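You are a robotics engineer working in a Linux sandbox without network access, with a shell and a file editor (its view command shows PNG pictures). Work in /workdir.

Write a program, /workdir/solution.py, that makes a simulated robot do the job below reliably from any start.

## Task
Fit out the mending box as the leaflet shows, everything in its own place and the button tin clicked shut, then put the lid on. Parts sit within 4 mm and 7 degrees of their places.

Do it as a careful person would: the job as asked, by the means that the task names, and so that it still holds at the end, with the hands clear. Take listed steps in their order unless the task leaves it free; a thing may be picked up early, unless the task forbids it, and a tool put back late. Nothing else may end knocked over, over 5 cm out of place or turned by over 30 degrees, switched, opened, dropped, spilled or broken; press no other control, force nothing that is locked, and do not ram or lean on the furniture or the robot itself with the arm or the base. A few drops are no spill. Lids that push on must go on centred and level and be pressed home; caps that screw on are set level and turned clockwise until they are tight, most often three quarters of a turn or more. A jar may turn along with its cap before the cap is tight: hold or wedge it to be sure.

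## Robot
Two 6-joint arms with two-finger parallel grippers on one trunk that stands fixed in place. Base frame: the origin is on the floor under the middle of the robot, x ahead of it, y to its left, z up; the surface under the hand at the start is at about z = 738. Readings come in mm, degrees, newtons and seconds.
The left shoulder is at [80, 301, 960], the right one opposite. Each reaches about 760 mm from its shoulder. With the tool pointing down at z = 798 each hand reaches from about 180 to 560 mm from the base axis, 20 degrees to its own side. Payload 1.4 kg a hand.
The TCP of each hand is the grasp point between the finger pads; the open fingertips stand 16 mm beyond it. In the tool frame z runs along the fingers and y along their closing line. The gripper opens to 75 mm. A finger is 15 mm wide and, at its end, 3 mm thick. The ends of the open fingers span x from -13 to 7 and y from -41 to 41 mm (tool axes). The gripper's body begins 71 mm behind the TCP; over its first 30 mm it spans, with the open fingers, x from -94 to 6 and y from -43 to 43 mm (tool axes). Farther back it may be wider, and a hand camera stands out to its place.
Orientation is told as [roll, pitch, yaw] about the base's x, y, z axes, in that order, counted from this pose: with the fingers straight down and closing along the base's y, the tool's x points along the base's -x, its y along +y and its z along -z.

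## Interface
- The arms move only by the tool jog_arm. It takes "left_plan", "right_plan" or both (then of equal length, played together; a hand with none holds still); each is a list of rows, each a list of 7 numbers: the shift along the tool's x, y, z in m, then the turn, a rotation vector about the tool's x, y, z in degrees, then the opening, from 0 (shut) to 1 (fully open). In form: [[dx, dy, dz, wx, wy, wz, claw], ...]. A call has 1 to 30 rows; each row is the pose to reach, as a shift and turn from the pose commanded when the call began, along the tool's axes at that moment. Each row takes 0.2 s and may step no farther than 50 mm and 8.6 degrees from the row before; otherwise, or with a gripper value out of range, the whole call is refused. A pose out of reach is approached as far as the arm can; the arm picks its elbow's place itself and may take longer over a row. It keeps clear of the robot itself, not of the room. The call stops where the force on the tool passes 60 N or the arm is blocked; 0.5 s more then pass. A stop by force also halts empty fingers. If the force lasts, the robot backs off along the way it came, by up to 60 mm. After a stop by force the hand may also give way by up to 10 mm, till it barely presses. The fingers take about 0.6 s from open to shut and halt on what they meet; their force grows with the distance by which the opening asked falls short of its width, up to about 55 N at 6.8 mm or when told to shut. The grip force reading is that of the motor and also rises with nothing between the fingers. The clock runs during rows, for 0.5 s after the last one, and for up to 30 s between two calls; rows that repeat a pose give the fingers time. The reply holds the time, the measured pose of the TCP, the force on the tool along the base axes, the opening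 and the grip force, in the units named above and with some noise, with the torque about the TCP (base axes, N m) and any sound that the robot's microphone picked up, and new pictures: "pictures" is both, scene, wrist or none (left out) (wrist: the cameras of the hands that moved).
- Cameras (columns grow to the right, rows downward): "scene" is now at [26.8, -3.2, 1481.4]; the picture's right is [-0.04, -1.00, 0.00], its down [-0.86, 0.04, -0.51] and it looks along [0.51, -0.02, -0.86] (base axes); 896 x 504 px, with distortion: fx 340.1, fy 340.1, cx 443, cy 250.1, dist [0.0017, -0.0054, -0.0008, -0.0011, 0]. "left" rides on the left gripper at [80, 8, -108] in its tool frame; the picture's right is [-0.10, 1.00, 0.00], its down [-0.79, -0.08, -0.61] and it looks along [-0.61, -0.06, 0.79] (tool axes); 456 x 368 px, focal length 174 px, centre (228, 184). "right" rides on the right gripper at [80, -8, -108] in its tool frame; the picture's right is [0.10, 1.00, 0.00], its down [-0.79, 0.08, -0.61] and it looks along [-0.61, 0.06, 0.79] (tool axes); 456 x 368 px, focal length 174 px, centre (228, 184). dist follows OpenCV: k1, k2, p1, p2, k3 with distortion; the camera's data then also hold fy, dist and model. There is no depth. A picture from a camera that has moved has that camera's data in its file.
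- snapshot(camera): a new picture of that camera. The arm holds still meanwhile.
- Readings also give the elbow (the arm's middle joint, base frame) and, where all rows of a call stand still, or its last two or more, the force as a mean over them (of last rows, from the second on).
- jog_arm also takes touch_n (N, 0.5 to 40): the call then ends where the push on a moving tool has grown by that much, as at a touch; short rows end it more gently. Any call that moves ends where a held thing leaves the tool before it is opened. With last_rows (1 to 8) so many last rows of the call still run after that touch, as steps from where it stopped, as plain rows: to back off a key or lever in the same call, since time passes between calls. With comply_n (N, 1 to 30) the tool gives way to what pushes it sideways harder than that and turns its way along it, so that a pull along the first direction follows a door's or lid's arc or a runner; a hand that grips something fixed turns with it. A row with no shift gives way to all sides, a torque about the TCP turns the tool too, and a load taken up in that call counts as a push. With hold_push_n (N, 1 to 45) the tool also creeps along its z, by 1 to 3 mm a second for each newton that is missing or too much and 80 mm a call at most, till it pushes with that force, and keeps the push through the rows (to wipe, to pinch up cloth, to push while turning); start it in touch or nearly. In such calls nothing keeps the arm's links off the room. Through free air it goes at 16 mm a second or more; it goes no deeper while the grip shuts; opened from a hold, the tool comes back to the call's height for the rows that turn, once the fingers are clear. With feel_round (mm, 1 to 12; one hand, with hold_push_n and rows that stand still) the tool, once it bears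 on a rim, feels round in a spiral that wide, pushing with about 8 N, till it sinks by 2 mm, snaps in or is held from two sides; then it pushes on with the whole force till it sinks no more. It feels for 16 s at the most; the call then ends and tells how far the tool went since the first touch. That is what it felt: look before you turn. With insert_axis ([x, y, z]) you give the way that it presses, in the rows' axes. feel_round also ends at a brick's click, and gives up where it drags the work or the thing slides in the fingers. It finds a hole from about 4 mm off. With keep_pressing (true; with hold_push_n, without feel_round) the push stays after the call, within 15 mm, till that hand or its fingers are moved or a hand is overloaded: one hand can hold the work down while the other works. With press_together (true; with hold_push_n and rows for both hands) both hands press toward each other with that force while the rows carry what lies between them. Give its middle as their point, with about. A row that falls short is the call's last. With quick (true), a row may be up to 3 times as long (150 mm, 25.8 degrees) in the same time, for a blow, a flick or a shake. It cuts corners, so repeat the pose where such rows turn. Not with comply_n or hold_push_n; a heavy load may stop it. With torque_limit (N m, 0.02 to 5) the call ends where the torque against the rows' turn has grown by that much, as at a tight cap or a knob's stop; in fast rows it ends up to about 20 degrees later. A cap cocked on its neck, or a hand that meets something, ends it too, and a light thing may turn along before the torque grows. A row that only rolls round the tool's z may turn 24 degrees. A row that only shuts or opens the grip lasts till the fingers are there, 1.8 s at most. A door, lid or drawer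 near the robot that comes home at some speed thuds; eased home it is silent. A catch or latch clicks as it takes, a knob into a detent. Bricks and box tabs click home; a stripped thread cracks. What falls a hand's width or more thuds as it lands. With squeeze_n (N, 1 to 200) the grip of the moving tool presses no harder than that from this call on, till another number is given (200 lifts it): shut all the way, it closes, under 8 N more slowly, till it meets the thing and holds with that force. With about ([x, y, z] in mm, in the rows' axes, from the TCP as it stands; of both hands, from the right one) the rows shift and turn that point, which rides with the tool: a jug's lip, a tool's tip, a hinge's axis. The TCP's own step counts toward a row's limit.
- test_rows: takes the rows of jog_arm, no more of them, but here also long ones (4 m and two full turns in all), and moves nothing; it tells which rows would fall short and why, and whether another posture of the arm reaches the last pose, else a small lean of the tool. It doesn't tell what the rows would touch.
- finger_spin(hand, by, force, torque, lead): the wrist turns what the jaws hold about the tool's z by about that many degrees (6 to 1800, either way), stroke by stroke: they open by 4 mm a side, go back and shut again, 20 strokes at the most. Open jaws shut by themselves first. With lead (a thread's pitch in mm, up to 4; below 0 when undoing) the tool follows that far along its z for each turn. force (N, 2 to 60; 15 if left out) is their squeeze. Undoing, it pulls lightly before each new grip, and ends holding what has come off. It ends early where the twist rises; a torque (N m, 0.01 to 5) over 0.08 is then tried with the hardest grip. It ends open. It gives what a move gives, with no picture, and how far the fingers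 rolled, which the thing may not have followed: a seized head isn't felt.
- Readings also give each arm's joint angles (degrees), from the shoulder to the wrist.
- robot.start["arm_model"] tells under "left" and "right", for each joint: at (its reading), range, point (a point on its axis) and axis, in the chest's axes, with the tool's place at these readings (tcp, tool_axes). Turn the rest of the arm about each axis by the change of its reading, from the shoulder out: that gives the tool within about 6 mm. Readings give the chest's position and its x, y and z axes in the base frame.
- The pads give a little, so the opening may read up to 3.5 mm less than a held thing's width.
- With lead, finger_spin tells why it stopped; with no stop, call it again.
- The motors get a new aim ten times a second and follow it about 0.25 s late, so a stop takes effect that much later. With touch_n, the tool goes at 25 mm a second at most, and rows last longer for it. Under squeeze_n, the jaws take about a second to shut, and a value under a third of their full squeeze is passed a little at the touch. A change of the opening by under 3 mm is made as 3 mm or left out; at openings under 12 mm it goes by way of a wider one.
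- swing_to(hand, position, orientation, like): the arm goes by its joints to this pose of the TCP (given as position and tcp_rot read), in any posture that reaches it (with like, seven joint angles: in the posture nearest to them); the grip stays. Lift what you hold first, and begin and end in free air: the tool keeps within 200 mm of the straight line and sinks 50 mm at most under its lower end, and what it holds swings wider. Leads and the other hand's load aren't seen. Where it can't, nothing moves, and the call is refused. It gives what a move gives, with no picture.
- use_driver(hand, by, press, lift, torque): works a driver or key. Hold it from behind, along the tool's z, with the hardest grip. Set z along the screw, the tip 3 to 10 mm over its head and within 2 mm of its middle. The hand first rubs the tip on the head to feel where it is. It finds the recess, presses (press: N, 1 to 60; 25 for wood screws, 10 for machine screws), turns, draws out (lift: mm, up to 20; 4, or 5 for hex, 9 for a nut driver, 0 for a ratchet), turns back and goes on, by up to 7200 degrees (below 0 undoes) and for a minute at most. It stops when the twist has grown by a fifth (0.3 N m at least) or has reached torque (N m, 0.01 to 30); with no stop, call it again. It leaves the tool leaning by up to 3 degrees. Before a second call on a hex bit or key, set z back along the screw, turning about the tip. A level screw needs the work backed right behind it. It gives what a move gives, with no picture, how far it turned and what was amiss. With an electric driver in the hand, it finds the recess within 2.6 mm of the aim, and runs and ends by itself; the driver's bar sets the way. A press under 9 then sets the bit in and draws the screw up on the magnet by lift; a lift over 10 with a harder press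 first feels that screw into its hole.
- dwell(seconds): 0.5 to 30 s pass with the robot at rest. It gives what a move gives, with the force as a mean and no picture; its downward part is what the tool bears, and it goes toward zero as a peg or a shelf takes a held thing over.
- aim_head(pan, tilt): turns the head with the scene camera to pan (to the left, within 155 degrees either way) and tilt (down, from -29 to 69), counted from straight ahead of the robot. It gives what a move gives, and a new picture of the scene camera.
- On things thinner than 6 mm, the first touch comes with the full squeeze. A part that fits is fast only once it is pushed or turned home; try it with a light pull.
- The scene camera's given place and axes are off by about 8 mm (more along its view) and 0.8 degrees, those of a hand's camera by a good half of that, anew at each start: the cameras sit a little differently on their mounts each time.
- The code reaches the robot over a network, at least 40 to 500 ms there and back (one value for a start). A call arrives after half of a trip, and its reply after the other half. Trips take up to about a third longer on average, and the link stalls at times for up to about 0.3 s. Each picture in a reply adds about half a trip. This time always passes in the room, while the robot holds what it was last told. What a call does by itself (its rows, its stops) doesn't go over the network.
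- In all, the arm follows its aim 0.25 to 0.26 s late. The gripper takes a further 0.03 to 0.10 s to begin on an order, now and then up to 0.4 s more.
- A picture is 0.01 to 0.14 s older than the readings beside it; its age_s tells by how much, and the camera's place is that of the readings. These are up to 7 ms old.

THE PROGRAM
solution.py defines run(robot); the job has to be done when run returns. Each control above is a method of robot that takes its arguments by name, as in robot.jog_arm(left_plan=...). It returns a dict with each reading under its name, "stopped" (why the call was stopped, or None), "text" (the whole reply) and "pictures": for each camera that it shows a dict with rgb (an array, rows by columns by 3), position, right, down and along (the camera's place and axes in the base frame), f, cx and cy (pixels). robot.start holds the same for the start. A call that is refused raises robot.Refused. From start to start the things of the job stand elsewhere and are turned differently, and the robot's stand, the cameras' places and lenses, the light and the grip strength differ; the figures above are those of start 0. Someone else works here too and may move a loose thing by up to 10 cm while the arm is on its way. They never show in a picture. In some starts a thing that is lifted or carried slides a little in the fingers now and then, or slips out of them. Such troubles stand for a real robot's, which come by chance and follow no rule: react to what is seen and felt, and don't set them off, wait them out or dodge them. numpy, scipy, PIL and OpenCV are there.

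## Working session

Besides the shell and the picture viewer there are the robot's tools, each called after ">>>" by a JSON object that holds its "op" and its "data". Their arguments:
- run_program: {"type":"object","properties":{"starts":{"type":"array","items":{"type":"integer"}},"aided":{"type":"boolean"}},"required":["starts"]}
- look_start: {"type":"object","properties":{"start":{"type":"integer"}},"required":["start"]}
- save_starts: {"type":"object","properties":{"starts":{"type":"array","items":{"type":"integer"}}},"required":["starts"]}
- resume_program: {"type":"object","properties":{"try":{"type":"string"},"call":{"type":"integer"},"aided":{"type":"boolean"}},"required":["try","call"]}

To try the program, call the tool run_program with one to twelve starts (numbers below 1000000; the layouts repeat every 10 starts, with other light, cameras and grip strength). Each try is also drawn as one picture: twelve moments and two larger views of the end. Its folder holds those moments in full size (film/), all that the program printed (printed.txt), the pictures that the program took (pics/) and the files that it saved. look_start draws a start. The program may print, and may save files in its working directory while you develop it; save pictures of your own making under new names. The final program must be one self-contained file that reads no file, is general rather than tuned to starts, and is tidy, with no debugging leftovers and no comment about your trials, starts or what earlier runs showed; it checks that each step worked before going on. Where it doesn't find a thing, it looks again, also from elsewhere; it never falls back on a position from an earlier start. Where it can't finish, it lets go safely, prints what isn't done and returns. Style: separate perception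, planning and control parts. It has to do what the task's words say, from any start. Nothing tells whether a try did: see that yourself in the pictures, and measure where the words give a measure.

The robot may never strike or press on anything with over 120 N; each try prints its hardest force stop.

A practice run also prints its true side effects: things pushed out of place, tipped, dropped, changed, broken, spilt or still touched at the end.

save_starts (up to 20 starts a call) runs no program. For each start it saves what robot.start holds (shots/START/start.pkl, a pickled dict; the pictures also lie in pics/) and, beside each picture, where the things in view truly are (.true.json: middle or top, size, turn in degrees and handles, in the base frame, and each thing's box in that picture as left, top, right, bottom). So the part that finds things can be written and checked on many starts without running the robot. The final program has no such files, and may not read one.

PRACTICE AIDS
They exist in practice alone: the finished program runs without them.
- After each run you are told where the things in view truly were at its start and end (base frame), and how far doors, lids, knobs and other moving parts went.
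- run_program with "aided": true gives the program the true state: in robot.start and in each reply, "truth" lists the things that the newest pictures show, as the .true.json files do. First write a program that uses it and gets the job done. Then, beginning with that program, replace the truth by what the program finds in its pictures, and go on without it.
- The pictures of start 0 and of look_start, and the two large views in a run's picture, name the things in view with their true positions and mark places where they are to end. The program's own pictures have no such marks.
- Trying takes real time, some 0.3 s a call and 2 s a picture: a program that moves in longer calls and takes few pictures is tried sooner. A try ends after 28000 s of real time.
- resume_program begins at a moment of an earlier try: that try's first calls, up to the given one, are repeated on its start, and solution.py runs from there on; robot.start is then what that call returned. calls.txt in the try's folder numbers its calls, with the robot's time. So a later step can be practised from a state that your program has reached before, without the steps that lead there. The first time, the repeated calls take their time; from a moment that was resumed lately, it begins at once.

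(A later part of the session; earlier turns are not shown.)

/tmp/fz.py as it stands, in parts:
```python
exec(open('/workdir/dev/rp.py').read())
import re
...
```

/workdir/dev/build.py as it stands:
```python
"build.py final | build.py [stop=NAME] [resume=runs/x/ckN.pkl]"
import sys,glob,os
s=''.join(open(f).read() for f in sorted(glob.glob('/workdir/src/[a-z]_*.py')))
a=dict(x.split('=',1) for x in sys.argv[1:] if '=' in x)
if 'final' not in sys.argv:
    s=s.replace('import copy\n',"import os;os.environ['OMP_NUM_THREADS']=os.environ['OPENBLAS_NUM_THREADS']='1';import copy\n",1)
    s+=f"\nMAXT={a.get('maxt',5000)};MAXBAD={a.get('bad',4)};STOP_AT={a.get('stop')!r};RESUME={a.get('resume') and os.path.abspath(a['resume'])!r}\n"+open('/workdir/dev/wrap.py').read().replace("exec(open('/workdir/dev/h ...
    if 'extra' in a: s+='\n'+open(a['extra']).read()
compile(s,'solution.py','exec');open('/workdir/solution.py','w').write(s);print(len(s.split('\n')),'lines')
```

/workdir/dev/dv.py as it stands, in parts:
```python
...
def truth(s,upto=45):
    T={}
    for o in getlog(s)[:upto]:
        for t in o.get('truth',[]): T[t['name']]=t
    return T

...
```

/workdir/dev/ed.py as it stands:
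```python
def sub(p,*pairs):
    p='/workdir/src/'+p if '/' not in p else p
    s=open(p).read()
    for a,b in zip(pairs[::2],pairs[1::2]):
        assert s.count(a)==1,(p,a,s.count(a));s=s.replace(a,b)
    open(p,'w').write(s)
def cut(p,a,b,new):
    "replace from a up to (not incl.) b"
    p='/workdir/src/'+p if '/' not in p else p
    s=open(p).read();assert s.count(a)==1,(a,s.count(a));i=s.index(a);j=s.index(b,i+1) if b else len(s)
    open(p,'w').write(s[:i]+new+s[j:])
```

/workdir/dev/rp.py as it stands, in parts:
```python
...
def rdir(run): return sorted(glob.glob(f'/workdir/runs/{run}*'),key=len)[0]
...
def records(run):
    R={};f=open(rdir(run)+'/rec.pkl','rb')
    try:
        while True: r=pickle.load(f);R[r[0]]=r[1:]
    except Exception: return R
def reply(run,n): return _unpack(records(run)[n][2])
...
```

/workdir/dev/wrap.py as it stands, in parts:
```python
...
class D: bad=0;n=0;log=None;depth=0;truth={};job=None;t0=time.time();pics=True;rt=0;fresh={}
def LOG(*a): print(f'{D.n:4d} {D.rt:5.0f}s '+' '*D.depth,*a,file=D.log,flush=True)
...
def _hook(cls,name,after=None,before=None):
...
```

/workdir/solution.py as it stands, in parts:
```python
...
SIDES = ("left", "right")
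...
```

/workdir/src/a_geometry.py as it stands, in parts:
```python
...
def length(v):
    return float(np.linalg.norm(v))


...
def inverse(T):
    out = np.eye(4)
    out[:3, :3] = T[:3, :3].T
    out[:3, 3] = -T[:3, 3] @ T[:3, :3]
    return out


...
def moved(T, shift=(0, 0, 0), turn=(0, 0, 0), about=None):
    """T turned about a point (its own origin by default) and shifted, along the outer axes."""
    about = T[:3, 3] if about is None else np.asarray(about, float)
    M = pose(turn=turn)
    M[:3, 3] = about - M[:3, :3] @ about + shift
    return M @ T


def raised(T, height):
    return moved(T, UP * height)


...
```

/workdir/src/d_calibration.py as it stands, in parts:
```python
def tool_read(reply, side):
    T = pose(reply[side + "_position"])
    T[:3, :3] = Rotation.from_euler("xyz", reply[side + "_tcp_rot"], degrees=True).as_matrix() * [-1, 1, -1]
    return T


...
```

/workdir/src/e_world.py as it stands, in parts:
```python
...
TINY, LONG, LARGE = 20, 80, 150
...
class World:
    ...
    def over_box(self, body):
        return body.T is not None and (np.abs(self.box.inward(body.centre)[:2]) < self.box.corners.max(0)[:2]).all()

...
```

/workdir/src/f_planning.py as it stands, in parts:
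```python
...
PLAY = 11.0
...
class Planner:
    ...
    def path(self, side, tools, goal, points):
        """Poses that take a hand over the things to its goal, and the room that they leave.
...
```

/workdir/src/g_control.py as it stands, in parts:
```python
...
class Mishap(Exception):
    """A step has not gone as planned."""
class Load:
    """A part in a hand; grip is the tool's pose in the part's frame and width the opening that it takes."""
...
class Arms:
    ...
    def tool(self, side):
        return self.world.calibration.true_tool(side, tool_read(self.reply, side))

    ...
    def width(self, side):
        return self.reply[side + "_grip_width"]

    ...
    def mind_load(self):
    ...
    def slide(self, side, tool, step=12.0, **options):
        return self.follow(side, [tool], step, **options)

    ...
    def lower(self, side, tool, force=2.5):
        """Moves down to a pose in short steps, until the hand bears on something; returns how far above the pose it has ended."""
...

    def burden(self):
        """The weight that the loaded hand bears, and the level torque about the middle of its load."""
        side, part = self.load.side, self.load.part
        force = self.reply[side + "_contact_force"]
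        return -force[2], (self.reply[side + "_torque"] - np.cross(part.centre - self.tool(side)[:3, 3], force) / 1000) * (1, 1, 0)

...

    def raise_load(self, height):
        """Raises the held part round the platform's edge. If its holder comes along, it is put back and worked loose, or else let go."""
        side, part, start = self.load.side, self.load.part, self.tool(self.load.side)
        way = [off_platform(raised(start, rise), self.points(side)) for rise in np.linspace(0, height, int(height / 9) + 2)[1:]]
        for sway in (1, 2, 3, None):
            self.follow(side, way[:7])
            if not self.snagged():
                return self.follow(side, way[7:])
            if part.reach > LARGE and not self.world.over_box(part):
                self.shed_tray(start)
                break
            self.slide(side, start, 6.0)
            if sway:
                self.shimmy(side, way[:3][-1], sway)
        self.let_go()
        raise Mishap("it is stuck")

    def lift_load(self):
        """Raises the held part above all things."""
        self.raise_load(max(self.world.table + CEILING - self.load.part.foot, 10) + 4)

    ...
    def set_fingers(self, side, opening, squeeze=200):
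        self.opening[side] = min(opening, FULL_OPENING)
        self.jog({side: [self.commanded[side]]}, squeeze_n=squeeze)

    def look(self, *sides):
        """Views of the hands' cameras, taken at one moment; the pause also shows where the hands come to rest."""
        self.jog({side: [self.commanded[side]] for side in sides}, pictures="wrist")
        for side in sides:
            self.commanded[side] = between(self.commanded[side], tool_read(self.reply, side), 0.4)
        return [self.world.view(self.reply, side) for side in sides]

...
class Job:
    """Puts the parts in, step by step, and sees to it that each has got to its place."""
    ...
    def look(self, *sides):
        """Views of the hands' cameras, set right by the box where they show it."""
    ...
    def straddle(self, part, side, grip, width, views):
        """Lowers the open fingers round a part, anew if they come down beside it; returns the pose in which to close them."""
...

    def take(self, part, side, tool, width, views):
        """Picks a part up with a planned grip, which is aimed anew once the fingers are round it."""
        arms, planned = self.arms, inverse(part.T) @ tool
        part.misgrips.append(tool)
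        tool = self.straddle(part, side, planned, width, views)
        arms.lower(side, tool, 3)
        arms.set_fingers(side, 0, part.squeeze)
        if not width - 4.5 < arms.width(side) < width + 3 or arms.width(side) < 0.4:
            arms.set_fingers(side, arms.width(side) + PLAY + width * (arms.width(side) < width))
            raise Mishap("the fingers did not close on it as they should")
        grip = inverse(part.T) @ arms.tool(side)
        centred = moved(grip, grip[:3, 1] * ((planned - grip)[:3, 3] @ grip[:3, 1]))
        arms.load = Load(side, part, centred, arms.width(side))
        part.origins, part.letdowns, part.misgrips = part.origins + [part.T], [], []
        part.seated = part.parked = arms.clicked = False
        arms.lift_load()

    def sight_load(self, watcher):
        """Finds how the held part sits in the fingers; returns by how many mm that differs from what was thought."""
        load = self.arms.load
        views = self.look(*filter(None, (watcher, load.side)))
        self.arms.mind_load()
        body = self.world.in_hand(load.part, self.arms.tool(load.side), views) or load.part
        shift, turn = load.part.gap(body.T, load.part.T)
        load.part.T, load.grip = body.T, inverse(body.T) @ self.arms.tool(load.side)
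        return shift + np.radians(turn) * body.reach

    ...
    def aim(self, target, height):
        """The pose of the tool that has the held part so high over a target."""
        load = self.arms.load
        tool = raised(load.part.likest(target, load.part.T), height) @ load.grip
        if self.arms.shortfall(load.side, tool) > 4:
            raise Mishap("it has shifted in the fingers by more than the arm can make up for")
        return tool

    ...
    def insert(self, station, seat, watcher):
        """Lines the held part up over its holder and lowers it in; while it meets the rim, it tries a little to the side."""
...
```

```bash
cd /workdir && grep -n "LARGE\b.*=\|PLAY.*=\|CEILING.*=\|TINY.*=" src/[a-f]_*.py | head; python - <<'E'
import sys;sys.path.insert(0,'/workdir/dev')
from ed import *
f='src/g_control.py'
cut(f,'    def burden(self):','    def raise_load(self, height):','''    def strain(self):
        """What the loaded hand bears, in N; a level torque about the middle of its load counts as a weight 100 mm off."""
        side, part = self.load.side, self.load.part
        force = self.reply[side + "_contact_force"]
        torque = self.reply[side + "_torque"] - np.cross(part.centre - self.tool(side)[:3, 3], force) / 1000
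        return 10 * length(torque[:2]) - force[2]

    def snagged(self):
        """Whether the hand bears more than its load can weigh."""
        return self.strain() > (9.5 if self.load.part.reach > LARGE else 4.5)

    def wait(self, seconds):
        self.reply = self.robot.dwell(seconds=seconds)
        self.mind_load()

''')
sub(f,'''            if part.reach > LARGE and not self.world.over_box(part):
                self.shed_tray(start)
                break
''','')
cut(f,'    def take(self, part, side, tool, width, views):','    def sight_load(self, watcher):','''    def grasp(self, part, side, tool, planned, width):
        """Lowers the hand to a pose and closes the fingers on a part; where they meet the foot of a handle, a little higher."""
        arms = self.arms
        for rise in (0, 5)[:1 + (part.reach > LARGE)]:
            arms.lower(side, raised(tool, rise), 3)
            arms.set_fingers(side, 0, part.squeeze)
            if max(width - 4.5, 0.4) < arms.width(side) < width + 3:
                grip = inverse(part.T) @ arms.tool(side)
                arms.load = Load(side, part, moved(grip, grip[:3, 1] * ((planned - grip)[:3, 3] @ grip[:3, 1])), arms.width(side))
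                return
            arms.set_fingers(side, arms.width(side) + PLAY + width * (arms.width(side) < width))
        raise Mishap("the fingers did not close on it as they should")

    def shed_tray(self, planned, width):
        """If the held lid is jammed in a tray, holds it a little way up until the tray's weight has drawn that off it.

        The lid gives in the fingers too, so now and then it is set down and gripped anew.
        """
        arms, side, part = self.arms, self.arms.load.side, self.arms.load.part
        place, eased = part.T, 0
        arms.slide(side, self.aim(place, 26), 8.0)
        if not arms.snagged():
            return
        limit = min(0.55 * arms.strain(), 9.5)
        while eased < 2 and part.patience > 0:
            arms.slide(side, self.aim(place, 26 + 8 * eased), 8.0)
            arms.wait(25)
            eased, part.patience = (eased + 1) * (arms.strain() < limit), part.patience - 25
            self.sight_load(None)
            if length((arms.load.grip - planned)[:3, 3]) > 6:
                arms.lower(side, self.aim(place, -5))
                arms.load = None
                arms.set_fingers(side, width + PLAY)
                self.grasp(part, side, part.T @ planned, planned, width)

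    def take(self, part, side, tool, width, views):
        """Picks a part up with a planned grip, which is aimed anew once the fingers are round it."""
        planned = inverse(part.T) @ tool
        part.misgrips.append(tool)
        self.grasp(part, side, self.straddle(part, side, planned, width, views), planned, width)
        part.origins, part.letdowns, part.misgrips = part.origins + [part.T], [], []
        part.seated = part.parked = self.arms.clicked = False
        if part.reach > LARGE and not self.world.over_box(part):
            self.shed_tray(planned, width)
        self.arms.lift_load()

''')
E
grep -n "def in_hand" -A32 src/e_world.py; cat /tmp/fz.py
```

```text
src/e_world.py:4:TINY, LONG, LARGE = 20, 80, 150
src/e_world.py:165:        backdrop = [body for body in self.fixed() + self.known() if body.reach > LARGE and body.name != thing.name] + view.hands
src/f_planning.py:7:CEILING = 88.0
src/f_planning.py:10:PLAY = 11.0
434:    def in_hand(self, part, tool, views):
435-        """The held part fitted to the views, or None if they do not show it between the fingers.
436-
437-        The smaller the part, the more plainly they have to show it before it counts as having slipped.
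438-        """
439-        def better(body, starts, spreads, doubt=0.03):
440-            rival = max((self.fitted(part, T, views, spreads, tool[:3, :3]) for T in starts), key=lambda b: b.agreement)
441-            return rival if rival.agreement > max(body.agreement, 0.33) + doubt + 3.6 / part.reach else body
442-
443-        ray = unit(part.centre - views[-1].eye)
444-        body = self.fitted(part, part.T, views, HELD, tool[:3, :3])
445-        body = better(body, [moved(part.T, ray * far) for far in (-4, 4)], HELD)
446-        body = better(body, [body.T], SLIPPED)
447-        if part.swivels:
448-            pinch, level = carry(body.T, part.pinches[0][0]), body.T[:3, :3].T
449-            starts = [moved(body.T, turn=turn, about=pinch) for turn in np.vstack([0 * UP, 9 * ring(6), 20 * ring(10)]) @ level]
450-            body = best_supported(self.fitted(part, T, views, SWIVELLED, tool[:3, :3]) for T in starts)
451-        if body.agreement < 0.6:
452-            slips = [moved(part.T, turn=tool[:3, 1] * angle, about=carry(tool, (0, 0, 8))) for angle in
453-                     np.array([-1, -0.6, -0.35, -0.15, 0.15, 0.35, 0.6, 1]) * min(2400 / part.reach, 70)]
454-            slips += [moved(part.T, way * far) for way in (-UP, tool[:3, 0], -tool[:3, 0]) for far in (6, 13)]
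455-            body = better(body, slips, SLIPPED, 0.08)
456-        return body if body.agreement > 0.35 else None
457-
458-    def seen_through(self, body, views):
459-        """The share of the edges that a body in the box would hide and that the views show all the same."""
460-        shown, scenery = [np.zeros(6)], self.fixed() + self.known(body)
461-        behind = [self.box] + [part for part in self.neighbours(body) if length(part.centre - body.centre) < body.reach]
462-        for view, thing in itertools.product(views, behind):
463-            outline = Outline(view, thing, scenery + view.hands)
464-            if len(outline):
465-                outline.match(2)
466-                sides = view.rays(np.vstack([outline.pixels + 1.5 * side * outline.normals for side in (-1, 1)]))
exec(open('/workdir/dev/rp.py').read())
import re
rows=[]
for run in sys.argv[1:]:
    R=records(run);L=open(rdir(run)+'/log.txt').read().split('\n')
    att=[(int(l.split()[0]),l.split('pick ')[1].split(' cost')[0]) for l in L if ' pick ' in l and 'cost' in l]
    for n in sorted(R):
        name,kw,o=R[n]
        if kw.get('squeeze_n',200)<200 and n+1 in R and len(R[n+1][1].get('left_plan',R[n+1][1].get('right_plan',[])))>3:
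            s='left' if 'left_plan' in kw else 'right';o1=R[n+1][2];p=[a for k,a in att if k<=n][-1]
            rows.append((run,n,p,o[s+'_contact_force'][2],o1[s+'_contact_force'][2],length(o1[s+'_torque'])))
import collections
G=collections.defaultdict(list)
for r in rows: G[re.sub(r' \d','',r[2]).split()[-1] if 'lid' not in r[2] else r[2]].append(r)
for k,v in G.items():
    f=np.array([r[4] for r in v]);t=np.array([r[5] for r in v]);print(k,len(v),np.percentile(f,[0,5,50,95,100]),np.percentile(t,[50,95,100])*100)
for r in sorted(rows,key=lambda r:r[4])[:40]:
    if r[2]!='box lid' or r[4]<-6:print(r)
```

```bash
cd /workdir && cat > /tmp/fz2.py <<'E'
exec(open('/workdir/dev/rp.py').read())
import re
rows=[]
for run in sys.argv[1:]:
    R=records(run);L=open(rdir(run)+'/log.txt').read().split('\n')
    att=[(int(l.split()[0]),l.split('pick ')[1].split(' cost')[0]) for l in L if ' pick ' in l and 'cost' in l]
    for n in sorted(R):
        name,kw,o=R[n]
        if kw.get('squeeze_n',200)<200 and n+1 in R and len(R[n+1][1].get('left_plan',R[n+1][1].get('right_plan',[])))>3:
            s='left' if 'left_plan' in kw else 'right';o1=R[n+1][2];p=[a for k,a in att if k<=n][-1]
            rows.append((run,n,p,-o1[s+'_contact_force'][2],round(length(o1[s+'_torque'][:2]),2),round(20*length(o1[s+'_torque'][:2])-o1[s+'_contact_force'][2],1)))
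for sel in (lambda r:r[2]=='box lid',lambda r:r[2]!='box lid'):
    v=[r for r in rows if sel(r)];print(len(v),np.percentile([r[5] for r in v],[0,50,90,99]))
    for r in sorted(v,key=lambda r:-r[5])[:14]: print(r)
E
python /tmp/fz2.py $(ls runs | grep -E "^03[012]_") 2>&1 | tail -32
```

```text
Traceback (most recent call last):
  File "/tmp/fz2.py", line 1, in <module>
    exec(open('/workdir/dev/rp.py').read())
    ~~~~^^^^^^^^^^^^^^^^^^^^^^^^^^^^^^^^^^^
  File "<string>", line 4, in <module>
  File "/workdir/dev/wrap.py", line 74, in <module>
    exec(open('/workdir/dev/hooks.py').read())
    ~~~~^^^^^^^^^^^^^^^^^^^^^^^^^^^^^^^^^^^^^^
  File "<string>", line 19, in <module>
  File "/workdir/dev/wrap.py", line 52, in _hook
    f=getattr(cls,name)
AttributeError: type object 'Arms' has no attribute 'burden'
```

```bash
cd /workdir && python - <<'E'
import re
s=open('dev/hooks.py').read().split('\n')
s=[l if not l.startswith("_hook(Arms,'burden'") else """_hook(Arms,'strain',lambda s,r:r>3.5 and f'{r:.1f} z {s.tool(s.load.side)[2,3]:.1f} grip {s.load.grip[:3,3]} '+str([(D.truth[k][0]['centre'],D.truth[k][0]['foot_top_z']) for k in ('mending box lid','divider tray') if k in D.truth and s.load.part.reach>LARGE]))""" for l in s]
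open('dev/hooks.py','w').write('\n'.join(s))
E
python /tmp/fz2.py $(ls runs | grep -E "^03[012]_") 2>&1 | tail -32
```

```text
12 [ 1.5  4.3  7.7 18.2]
('032_start35', 843, 'box lid', 13.3, 0.31, 19.5)
('031_start14', 786, 'box lid', 7.3, 0.03, 7.9)
('032_start26', 759, 'box lid', 6.3, 0.0, 6.3)
('032_start33', 878, 'box lid', 4.2, 0.04, 4.9)
('031_start29', 819, 'box lid', 4.2, 0.02, 4.6)
('031_start17', 975, 'box lid', 3.3, 0.06, 4.5)
('031_start20', 886, 'box lid', 3.2, 0.05, 4.2)
('032_start31', 965, 'box lid', 3.4, 0.04, 4.2)
('032_start38', 1008, 'box lid', 3.3, 0.01, 3.6)
('031_start32', 958, 'box lid', 2.5, 0.03, 3.1)
('032_start30', 838, 'box lid', 3.0, 0.0, 3.0)
('032_start28', 848, 'box lid', 1.5, 0.0, 1.5)
489 [-0.8  1.1  2.1  2.7]
('032_start39', 151, 'short divider 2', 8.3, 0.52, 18.7)
('030_start10', 813, 'tape measure', 1.8, 0.07, 3.2)
('032_start26', 721, 'tape measure', 1.7, 0.06, 3.0)
('032_start35', 180, 'green reel', 1.8, 0.06, 3.0)
('030_start21', 63, 'long divider', 1.7, 0.06, 2.9)
('030_start23', 617, 'button tin', 1.6, 0.05, 2.7)
('032_start26', 378, 'white reel', 1.4, 0.06, 2.7)
('032_start35', 321, 'yellow reel', 1.4, 0.06, 2.7)
('031_start25', 712, 'green needle case', 1.7, 0.04, 2.5)
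('031_start28', 372, 'white reel', 1.5, 0.05, 2.5)
('032_start31', 101, 'short divider 1', 1.5, 0.05, 2.5)
('032_start37', 60, 'long divider', 1.8, 0.04, 2.5)
('030_start10', 420, 'purple needle case', 1.6, 0.04, 2.4)
('030_start18', 353, 'yellow reel', 1.8, 0.03, 2.4)
```

```bash
cd /workdir && python - <<'E'
import sys;sys.path.insert(0,'/workdir/dev')
from ed import *
f='src/g_control.py'
cut(f,'    def strain(self):','    def wait(self, seconds):','''    def strain(self):
        """What the loaded hand bears, in N; a level torque that its load does not explain counts as a weight 50 mm off."""
        side, part = self.load.side, self.load.part
        force, torque = self.reply[side + "_contact_force"], np.array(self.reply[side + "_torque"])
        own = np.cross(part.centre - self.tool(side)[:3, 3], force) / 1000
        return 20 * min(length(torque[:2]), length((torque - own)[:2])) - force[2]

    def snagged(self):
        """Whether the hand bears more than its load can weigh."""
        return self.strain() > (10.5 if self.load.part.reach > LARGE else 5.5)

''')
sub(f,'limit = min(0.55 * arms.strain(), 9.5)','limit = 0.45 * arms.strain()')
E
cat > /tmp/x9.py <<'E'
def _exp(s):
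    a,w,pl=s.arms,s.world,s.planner;lid=w.parts[-1];lid.patience=int(open('/tmp/mode').read());D.n=89
    a.commanded={c:tool_read(a.reply,c) for c in SIDES}
    planned=a.load.grip.copy();planned[2,3]=61*lid.scale;LOG('EXP',a.load.grip[:3,3],lid.T[:3,3])
    s.shed_tray(planned,13.4*lid.scale);a.lift_load();a.look('right');LOG('EXP free')
    raise KeyboardInterrupt
Job.fit_out=_exp
E
echo 700 > /tmp/mode; python dev/build.py extra=/tmp/x9.py bad=20 maxt=9000 resume=runs/043_start25/ck65.pkl
```

```text
2966 lines
```

>>> {"op": "resume_program", "data": {"try": "044_start25", "call": 89, "aided": true}}

```text
start 25: the program ran to its end; ended at 1436 s after 90 calls; force stops 0; side effects: mb lid is still touched; picture: runs/046_start25/film.png
truly, at the start (base frame, mm): mending box middle [478.0, -118.0, 773.0], turned -102.0 degrees; long divider middle [380.0, -354.0, 771.0], turned -14.0 degrees; short divider middle [351.0, -292.0, 771.0], turned -14.0 degrees; short divider middle [427.0, -338.0, 771.0], turned -14.0 degrees; mending box lid middle [355.0, -458.0, 783.0], turned -14.0 degrees; white thread reel middle [532.0, 83.0, 776.0], turned -102.0 degrees; yellow thread reel middle [456.0, 127.0, 776.0], turned 60.0 degrees; red thread reel middle [604.0, 205.0, 776.0], turned 143.0 degrees; green thread reel middle [560.0, 218.0, 776.0], turned -102.0 degrees; blue thread reel middle [632.0, 49.0, 776.0], turned 6.0 degrees; black thread reel middle [801.0, 194.0, 770.0], turned 161.0 degrees; gold thimble middle [386.0, 264.0, 758.0], turned 94.0 degrees; silver thimble middle [392.0, 90.0, 761.0], turned -119.0 degrees; green needle case middle [469.0, 167.0, 782.0], turned -102.0 degrees; purple needle case middle [494.0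, 333.0, 782.0], turned -163.0 degrees; pin cushion middle [574.0, 286.0, 777.0], turned -102.0 degrees
truly, at the end (base frame, mm): mending box middle [478.0, -118.0, 773.0], turned -102.0 degrees; long divider middle [387.0, -364.0, 771.0], turned -14.0 degrees; short divider middle [351.0, -300.0, 771.0], turned -14.0 degrees; short divider middle [416.0, -344.0, 771.0], turned -14.0 degrees; mending box lid middle [356.0, -458.0, 872.0], turned -14.0 degrees; yellow thread reel middle [456.0, 127.0, 776.0], turned 60.0 degrees; blue thread reel middle [632.0, 49.0, 776.0], turned 6.0 degrees; black thread reel middle [801.0, 194.0, 770.0], turned 161.0 degrees; gold thimble middle [386.0, 264.0, 758.0], turned 94.0 degrees; silver thimble middle [392.0, 90.0, 761.0], turned -119.0 degrees; green needle case middle [469.0, 167.0, 782.0], turned -102.0 degrees; tape measure middle [381.0, 210.0, 775.0], turned 30.0 degrees; darning mushroom middle [483.0, 234.0, 782.0], turned -102.0 degrees; divider tray middle [363.0, -426.0, 752.0], turned -104.0 degrees; mending box leaflet middle [786.0, -201.0, 866.0], turned -102.0 degrees; notions tray middle [513.0, 196.0, 762.0], turned -102.0 degrees
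stopped
```

```bash
cd /workdir; grep -v "^ *[0-9]* *[0-9]*s *\. " runs/046_start25/log.txt | grep -v "in_hand\|register" | cut -c1-170; grep -c heard runs/046_start25/log.txt; tail -5 runs/046_start25/log.txt | cut -c1-200
```

```text
  89     0s  EXP [ 0.2 -0.  66.7] [ 360.3 -456.9  747.1]
  90   861s   strain 19.2 z 838.9 grip [ 0.2 -0.  66.7] [([354.0, -461.0, 807.0], [771.0, 843.0]), ([363.0, -424.0, 764.0], [743.0, 785.0])] [0.0s]
  90   861s  snagged SNAGGED [0.0s]
  90   861s  strain 19.2 z 838.9 grip [ 0.2 -0.  66.7] [([354.0, -461.0, 807.0], [771.0, 843.0]), ([363.0, -424.0, 764.0], [743.0, 785.0])] [0.0s]
  92   888s  strain 15.0 z 839.5 grip [ 0.2 -0.  66.7] [([355.0, -458.0, 807.0], [773.0, 840.0]), ([364.0, -421.0, 763.0], [743.0, 782.0])] [0.0s]
  95   916s  strain 13.3 z 840.5 grip [ 0.9  0.3 67.1] [([355.0, -458.0, 807.0], [773.0, 841.0]), ([364.0, -421.0, 763.0], [743.0, 782.0])] [0.0s]
  98   944s  strain 10.5 z 842.0 grip [ 1.3  0.3 68.4] [([354.0, -458.0, 807.0], [773.0, 842.0]), ([363.0, -421.0, 762.0], [743.0, 782.0])] [0.0s]
 105   952s  lower 13.4 [0.0s]
 108   956s  lower 0.6 [0.0s]
 111   984s  strain 14.1 z 836.3 grip [-0.2 -0.  63. ] [([354.0, -459.0, 805.0], [771.0, 838.0]), ([363.0, -423.0, 761.0], [743.0, 780.0])] [0.0s]
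 114  1012s  strain 13.3 z 838.6 grip [-0.   0.4 65.6] [([354.0, -458.0, 806.0], [772.0, 840.0]), ([363.0, -423.0, 762.0], [743.0, 781.0])] [0.0s]
 117  1041s  strain 13.2 z 840.2 grip [ 0.4  0.3 66.9] [([354.0, -459.0, 806.0], [773.0, 840.0]), ([363.0, -424.0, 762.0], [743.0, 781.0])] [0.0s]
 120  1069s  strain 12.1 z 841.0 grip [ 0.5  0.3 68.1] [([354.0, -458.0, 807.0], [773.0, 840.0]), ([363.0, -423.0, 762.0], [743.0, 781.0])] [0.0s]
 123  1097s  strain 13.5 z 842.7 grip [ 0.6  0.3 69.3] [([354.0, -458.0, 807.0], [774.0, 841.0]), ([362.0, -424.0, 762.0], [743.0, 782.0])] [0.0s]
 130  1105s  lower 13.2 [0.0s]
 133  1108s  lower 0.3 [0.0s]
 136  1137s  strain 18.7 z 837.0 grip [ 0.  -0.  63.7] [([353.0, -458.0, 806.0], [772.0, 840.0]), ([362.0, -424.0, 762.0], [743.0, 781.0])] [0.0s]
 139  1165s  strain 12.1 z 838.6 grip [ 0.   0.3 65.5] [([355.0, -457.0, 807.0], [773.0, 840.0]), ([363.0, -423.0, 762.0], [743.0, 781.0])] [0.0s]
 142  1193s  strain 19.3 z 839.9 grip [ 0.2  0.3 66.5] [([354.0, -458.0, 807.0], [774.0, 841.0]), ([363.0, -425.0, 762.0], [743.0, 782.0])] [0.0s]
 145  1221s  strain 15.7 z 840.4 grip [ 0.4  0.3 67.4] [([354.0, -459.0, 807.0], [773.0, 840.0]), ([362.0, -425.0, 762.0], [743.0, 781.0])] [0.0s]
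 148  1250s  strain 21.4 z 841.8 grip [ 0.5  0.3 68.4] [([354.0, -460.0, 807.0], [773.0, 840.0]), ([363.0, -427.0, 762.0], [743.0, 781.0])] [0.0s]
 151  1278s  strain 15.9 z 842.4 grip [ 0.7  0.3 69.4] [([355.0, -461.0, 806.0], [773.0, 840.0]), ([363.0, -428.0, 762.0], [743.0, 780.0])] [0.0s]
 158  1286s  lower 12.8 [0.0s]
 161  1289s  lower 0.4 [0.0s]
 164  1318s  strain 14.3 z 835.3 grip [ 0.9  0.  63.2] [([350.0, -458.0, 805.0], [771.0, 839.0]), ([358.0, -426.0, 761.0], [743.0, 779.0])] [0.0s]
 167  1346s  strain 18.3 z 838.6 grip [ 1.   0.2 65.4] [([352.0, -458.0, 807.0], [773.0, 841.0]), ([360.0, -426.0, 762.0], [743.0, 781.0])] [0.0s]
 170  1374s  strain 17.5 z 839.9 grip [ 1.3  0.3 66.4] [([352.0, -459.0, 807.0], [774.0, 841.0]), ([360.0, -426.0, 762.0], [743.0, 781.0])] [0.0s]
 173  1402s  strain 6.7 z 840.3 grip [ 1.4  0.3 67.3] [([353.0, -458.0, 807.0], [773.0, 842.0]), ([363.0, -426.0, 752.0], [743.0, 761.0])] [0.0s]
 176  1431s  strain 6.1 z 849.4 grip [ 1.7  0.3 67.7] [([355.0, -459.0, 817.0], [783.0, 851.0]), ([363.0, -426.0, 752.0], [743.0, 761.0])] [0.0s]
 178  1434s   strain 7.2 z 904.2 grip [ 1.8  0.3 67.7] [([356.0, -458.0, 872.0], [837.0, 907.0]), ([363.0, -426.0, 752.0], [743.0, 761.0])] [0.0s]
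 179  1436s  EXP free
 179  1436s  END ['long divider', 'short divider 1', 'short divider 2', 'white reel', 'yellow reel', 'red reel', 'green reel', 'blue reel', 'black reel', 'green needle ca
0
 178  1434s  . jog r 6  [356.2, -455.2, 903.2] F [-0.3, 0.1, -6.9] w 14.3 
 178  1434s   strain 7.2 z 904.2 grip [ 1.8  0.3 67.7] [([356.0, -458.0, 872.0], [837.0, 907.0]), ([363.0, -426.0, 752.0], [743.0, 761.0])] [0.0s]
 179  1436s  . jog r 1 {'pictures': 'wrist'} [356.3, -455.0, 903.4] F [0.5, 0.0, -5.5] w 14.3 
 179  1436s  EXP free
 179  1436s  END ['long divider', 'short divider 1', 'short divider 2', 'white reel', 'yellow reel', 'red reel', 'green reel', 'blue reel', 'black reel', 'green needle case', 'purple needle case', 'go
```

```bash
cd /workdir && sed -i 's/limit = 0.45 \* arms.strain()/limit = arms.strain() \/ 2/' src/g_control.py && rm -rf /tmp/src_bak11 && cp -r src /tmp/src_bak11 && python dev/build.py bad=7 maxt=9000 && df -h /workdir | tail -1 && du -sh runs
```

```text
2958 lines
/dev/vda        252G   16G   66G  20% /
11G	runs
```

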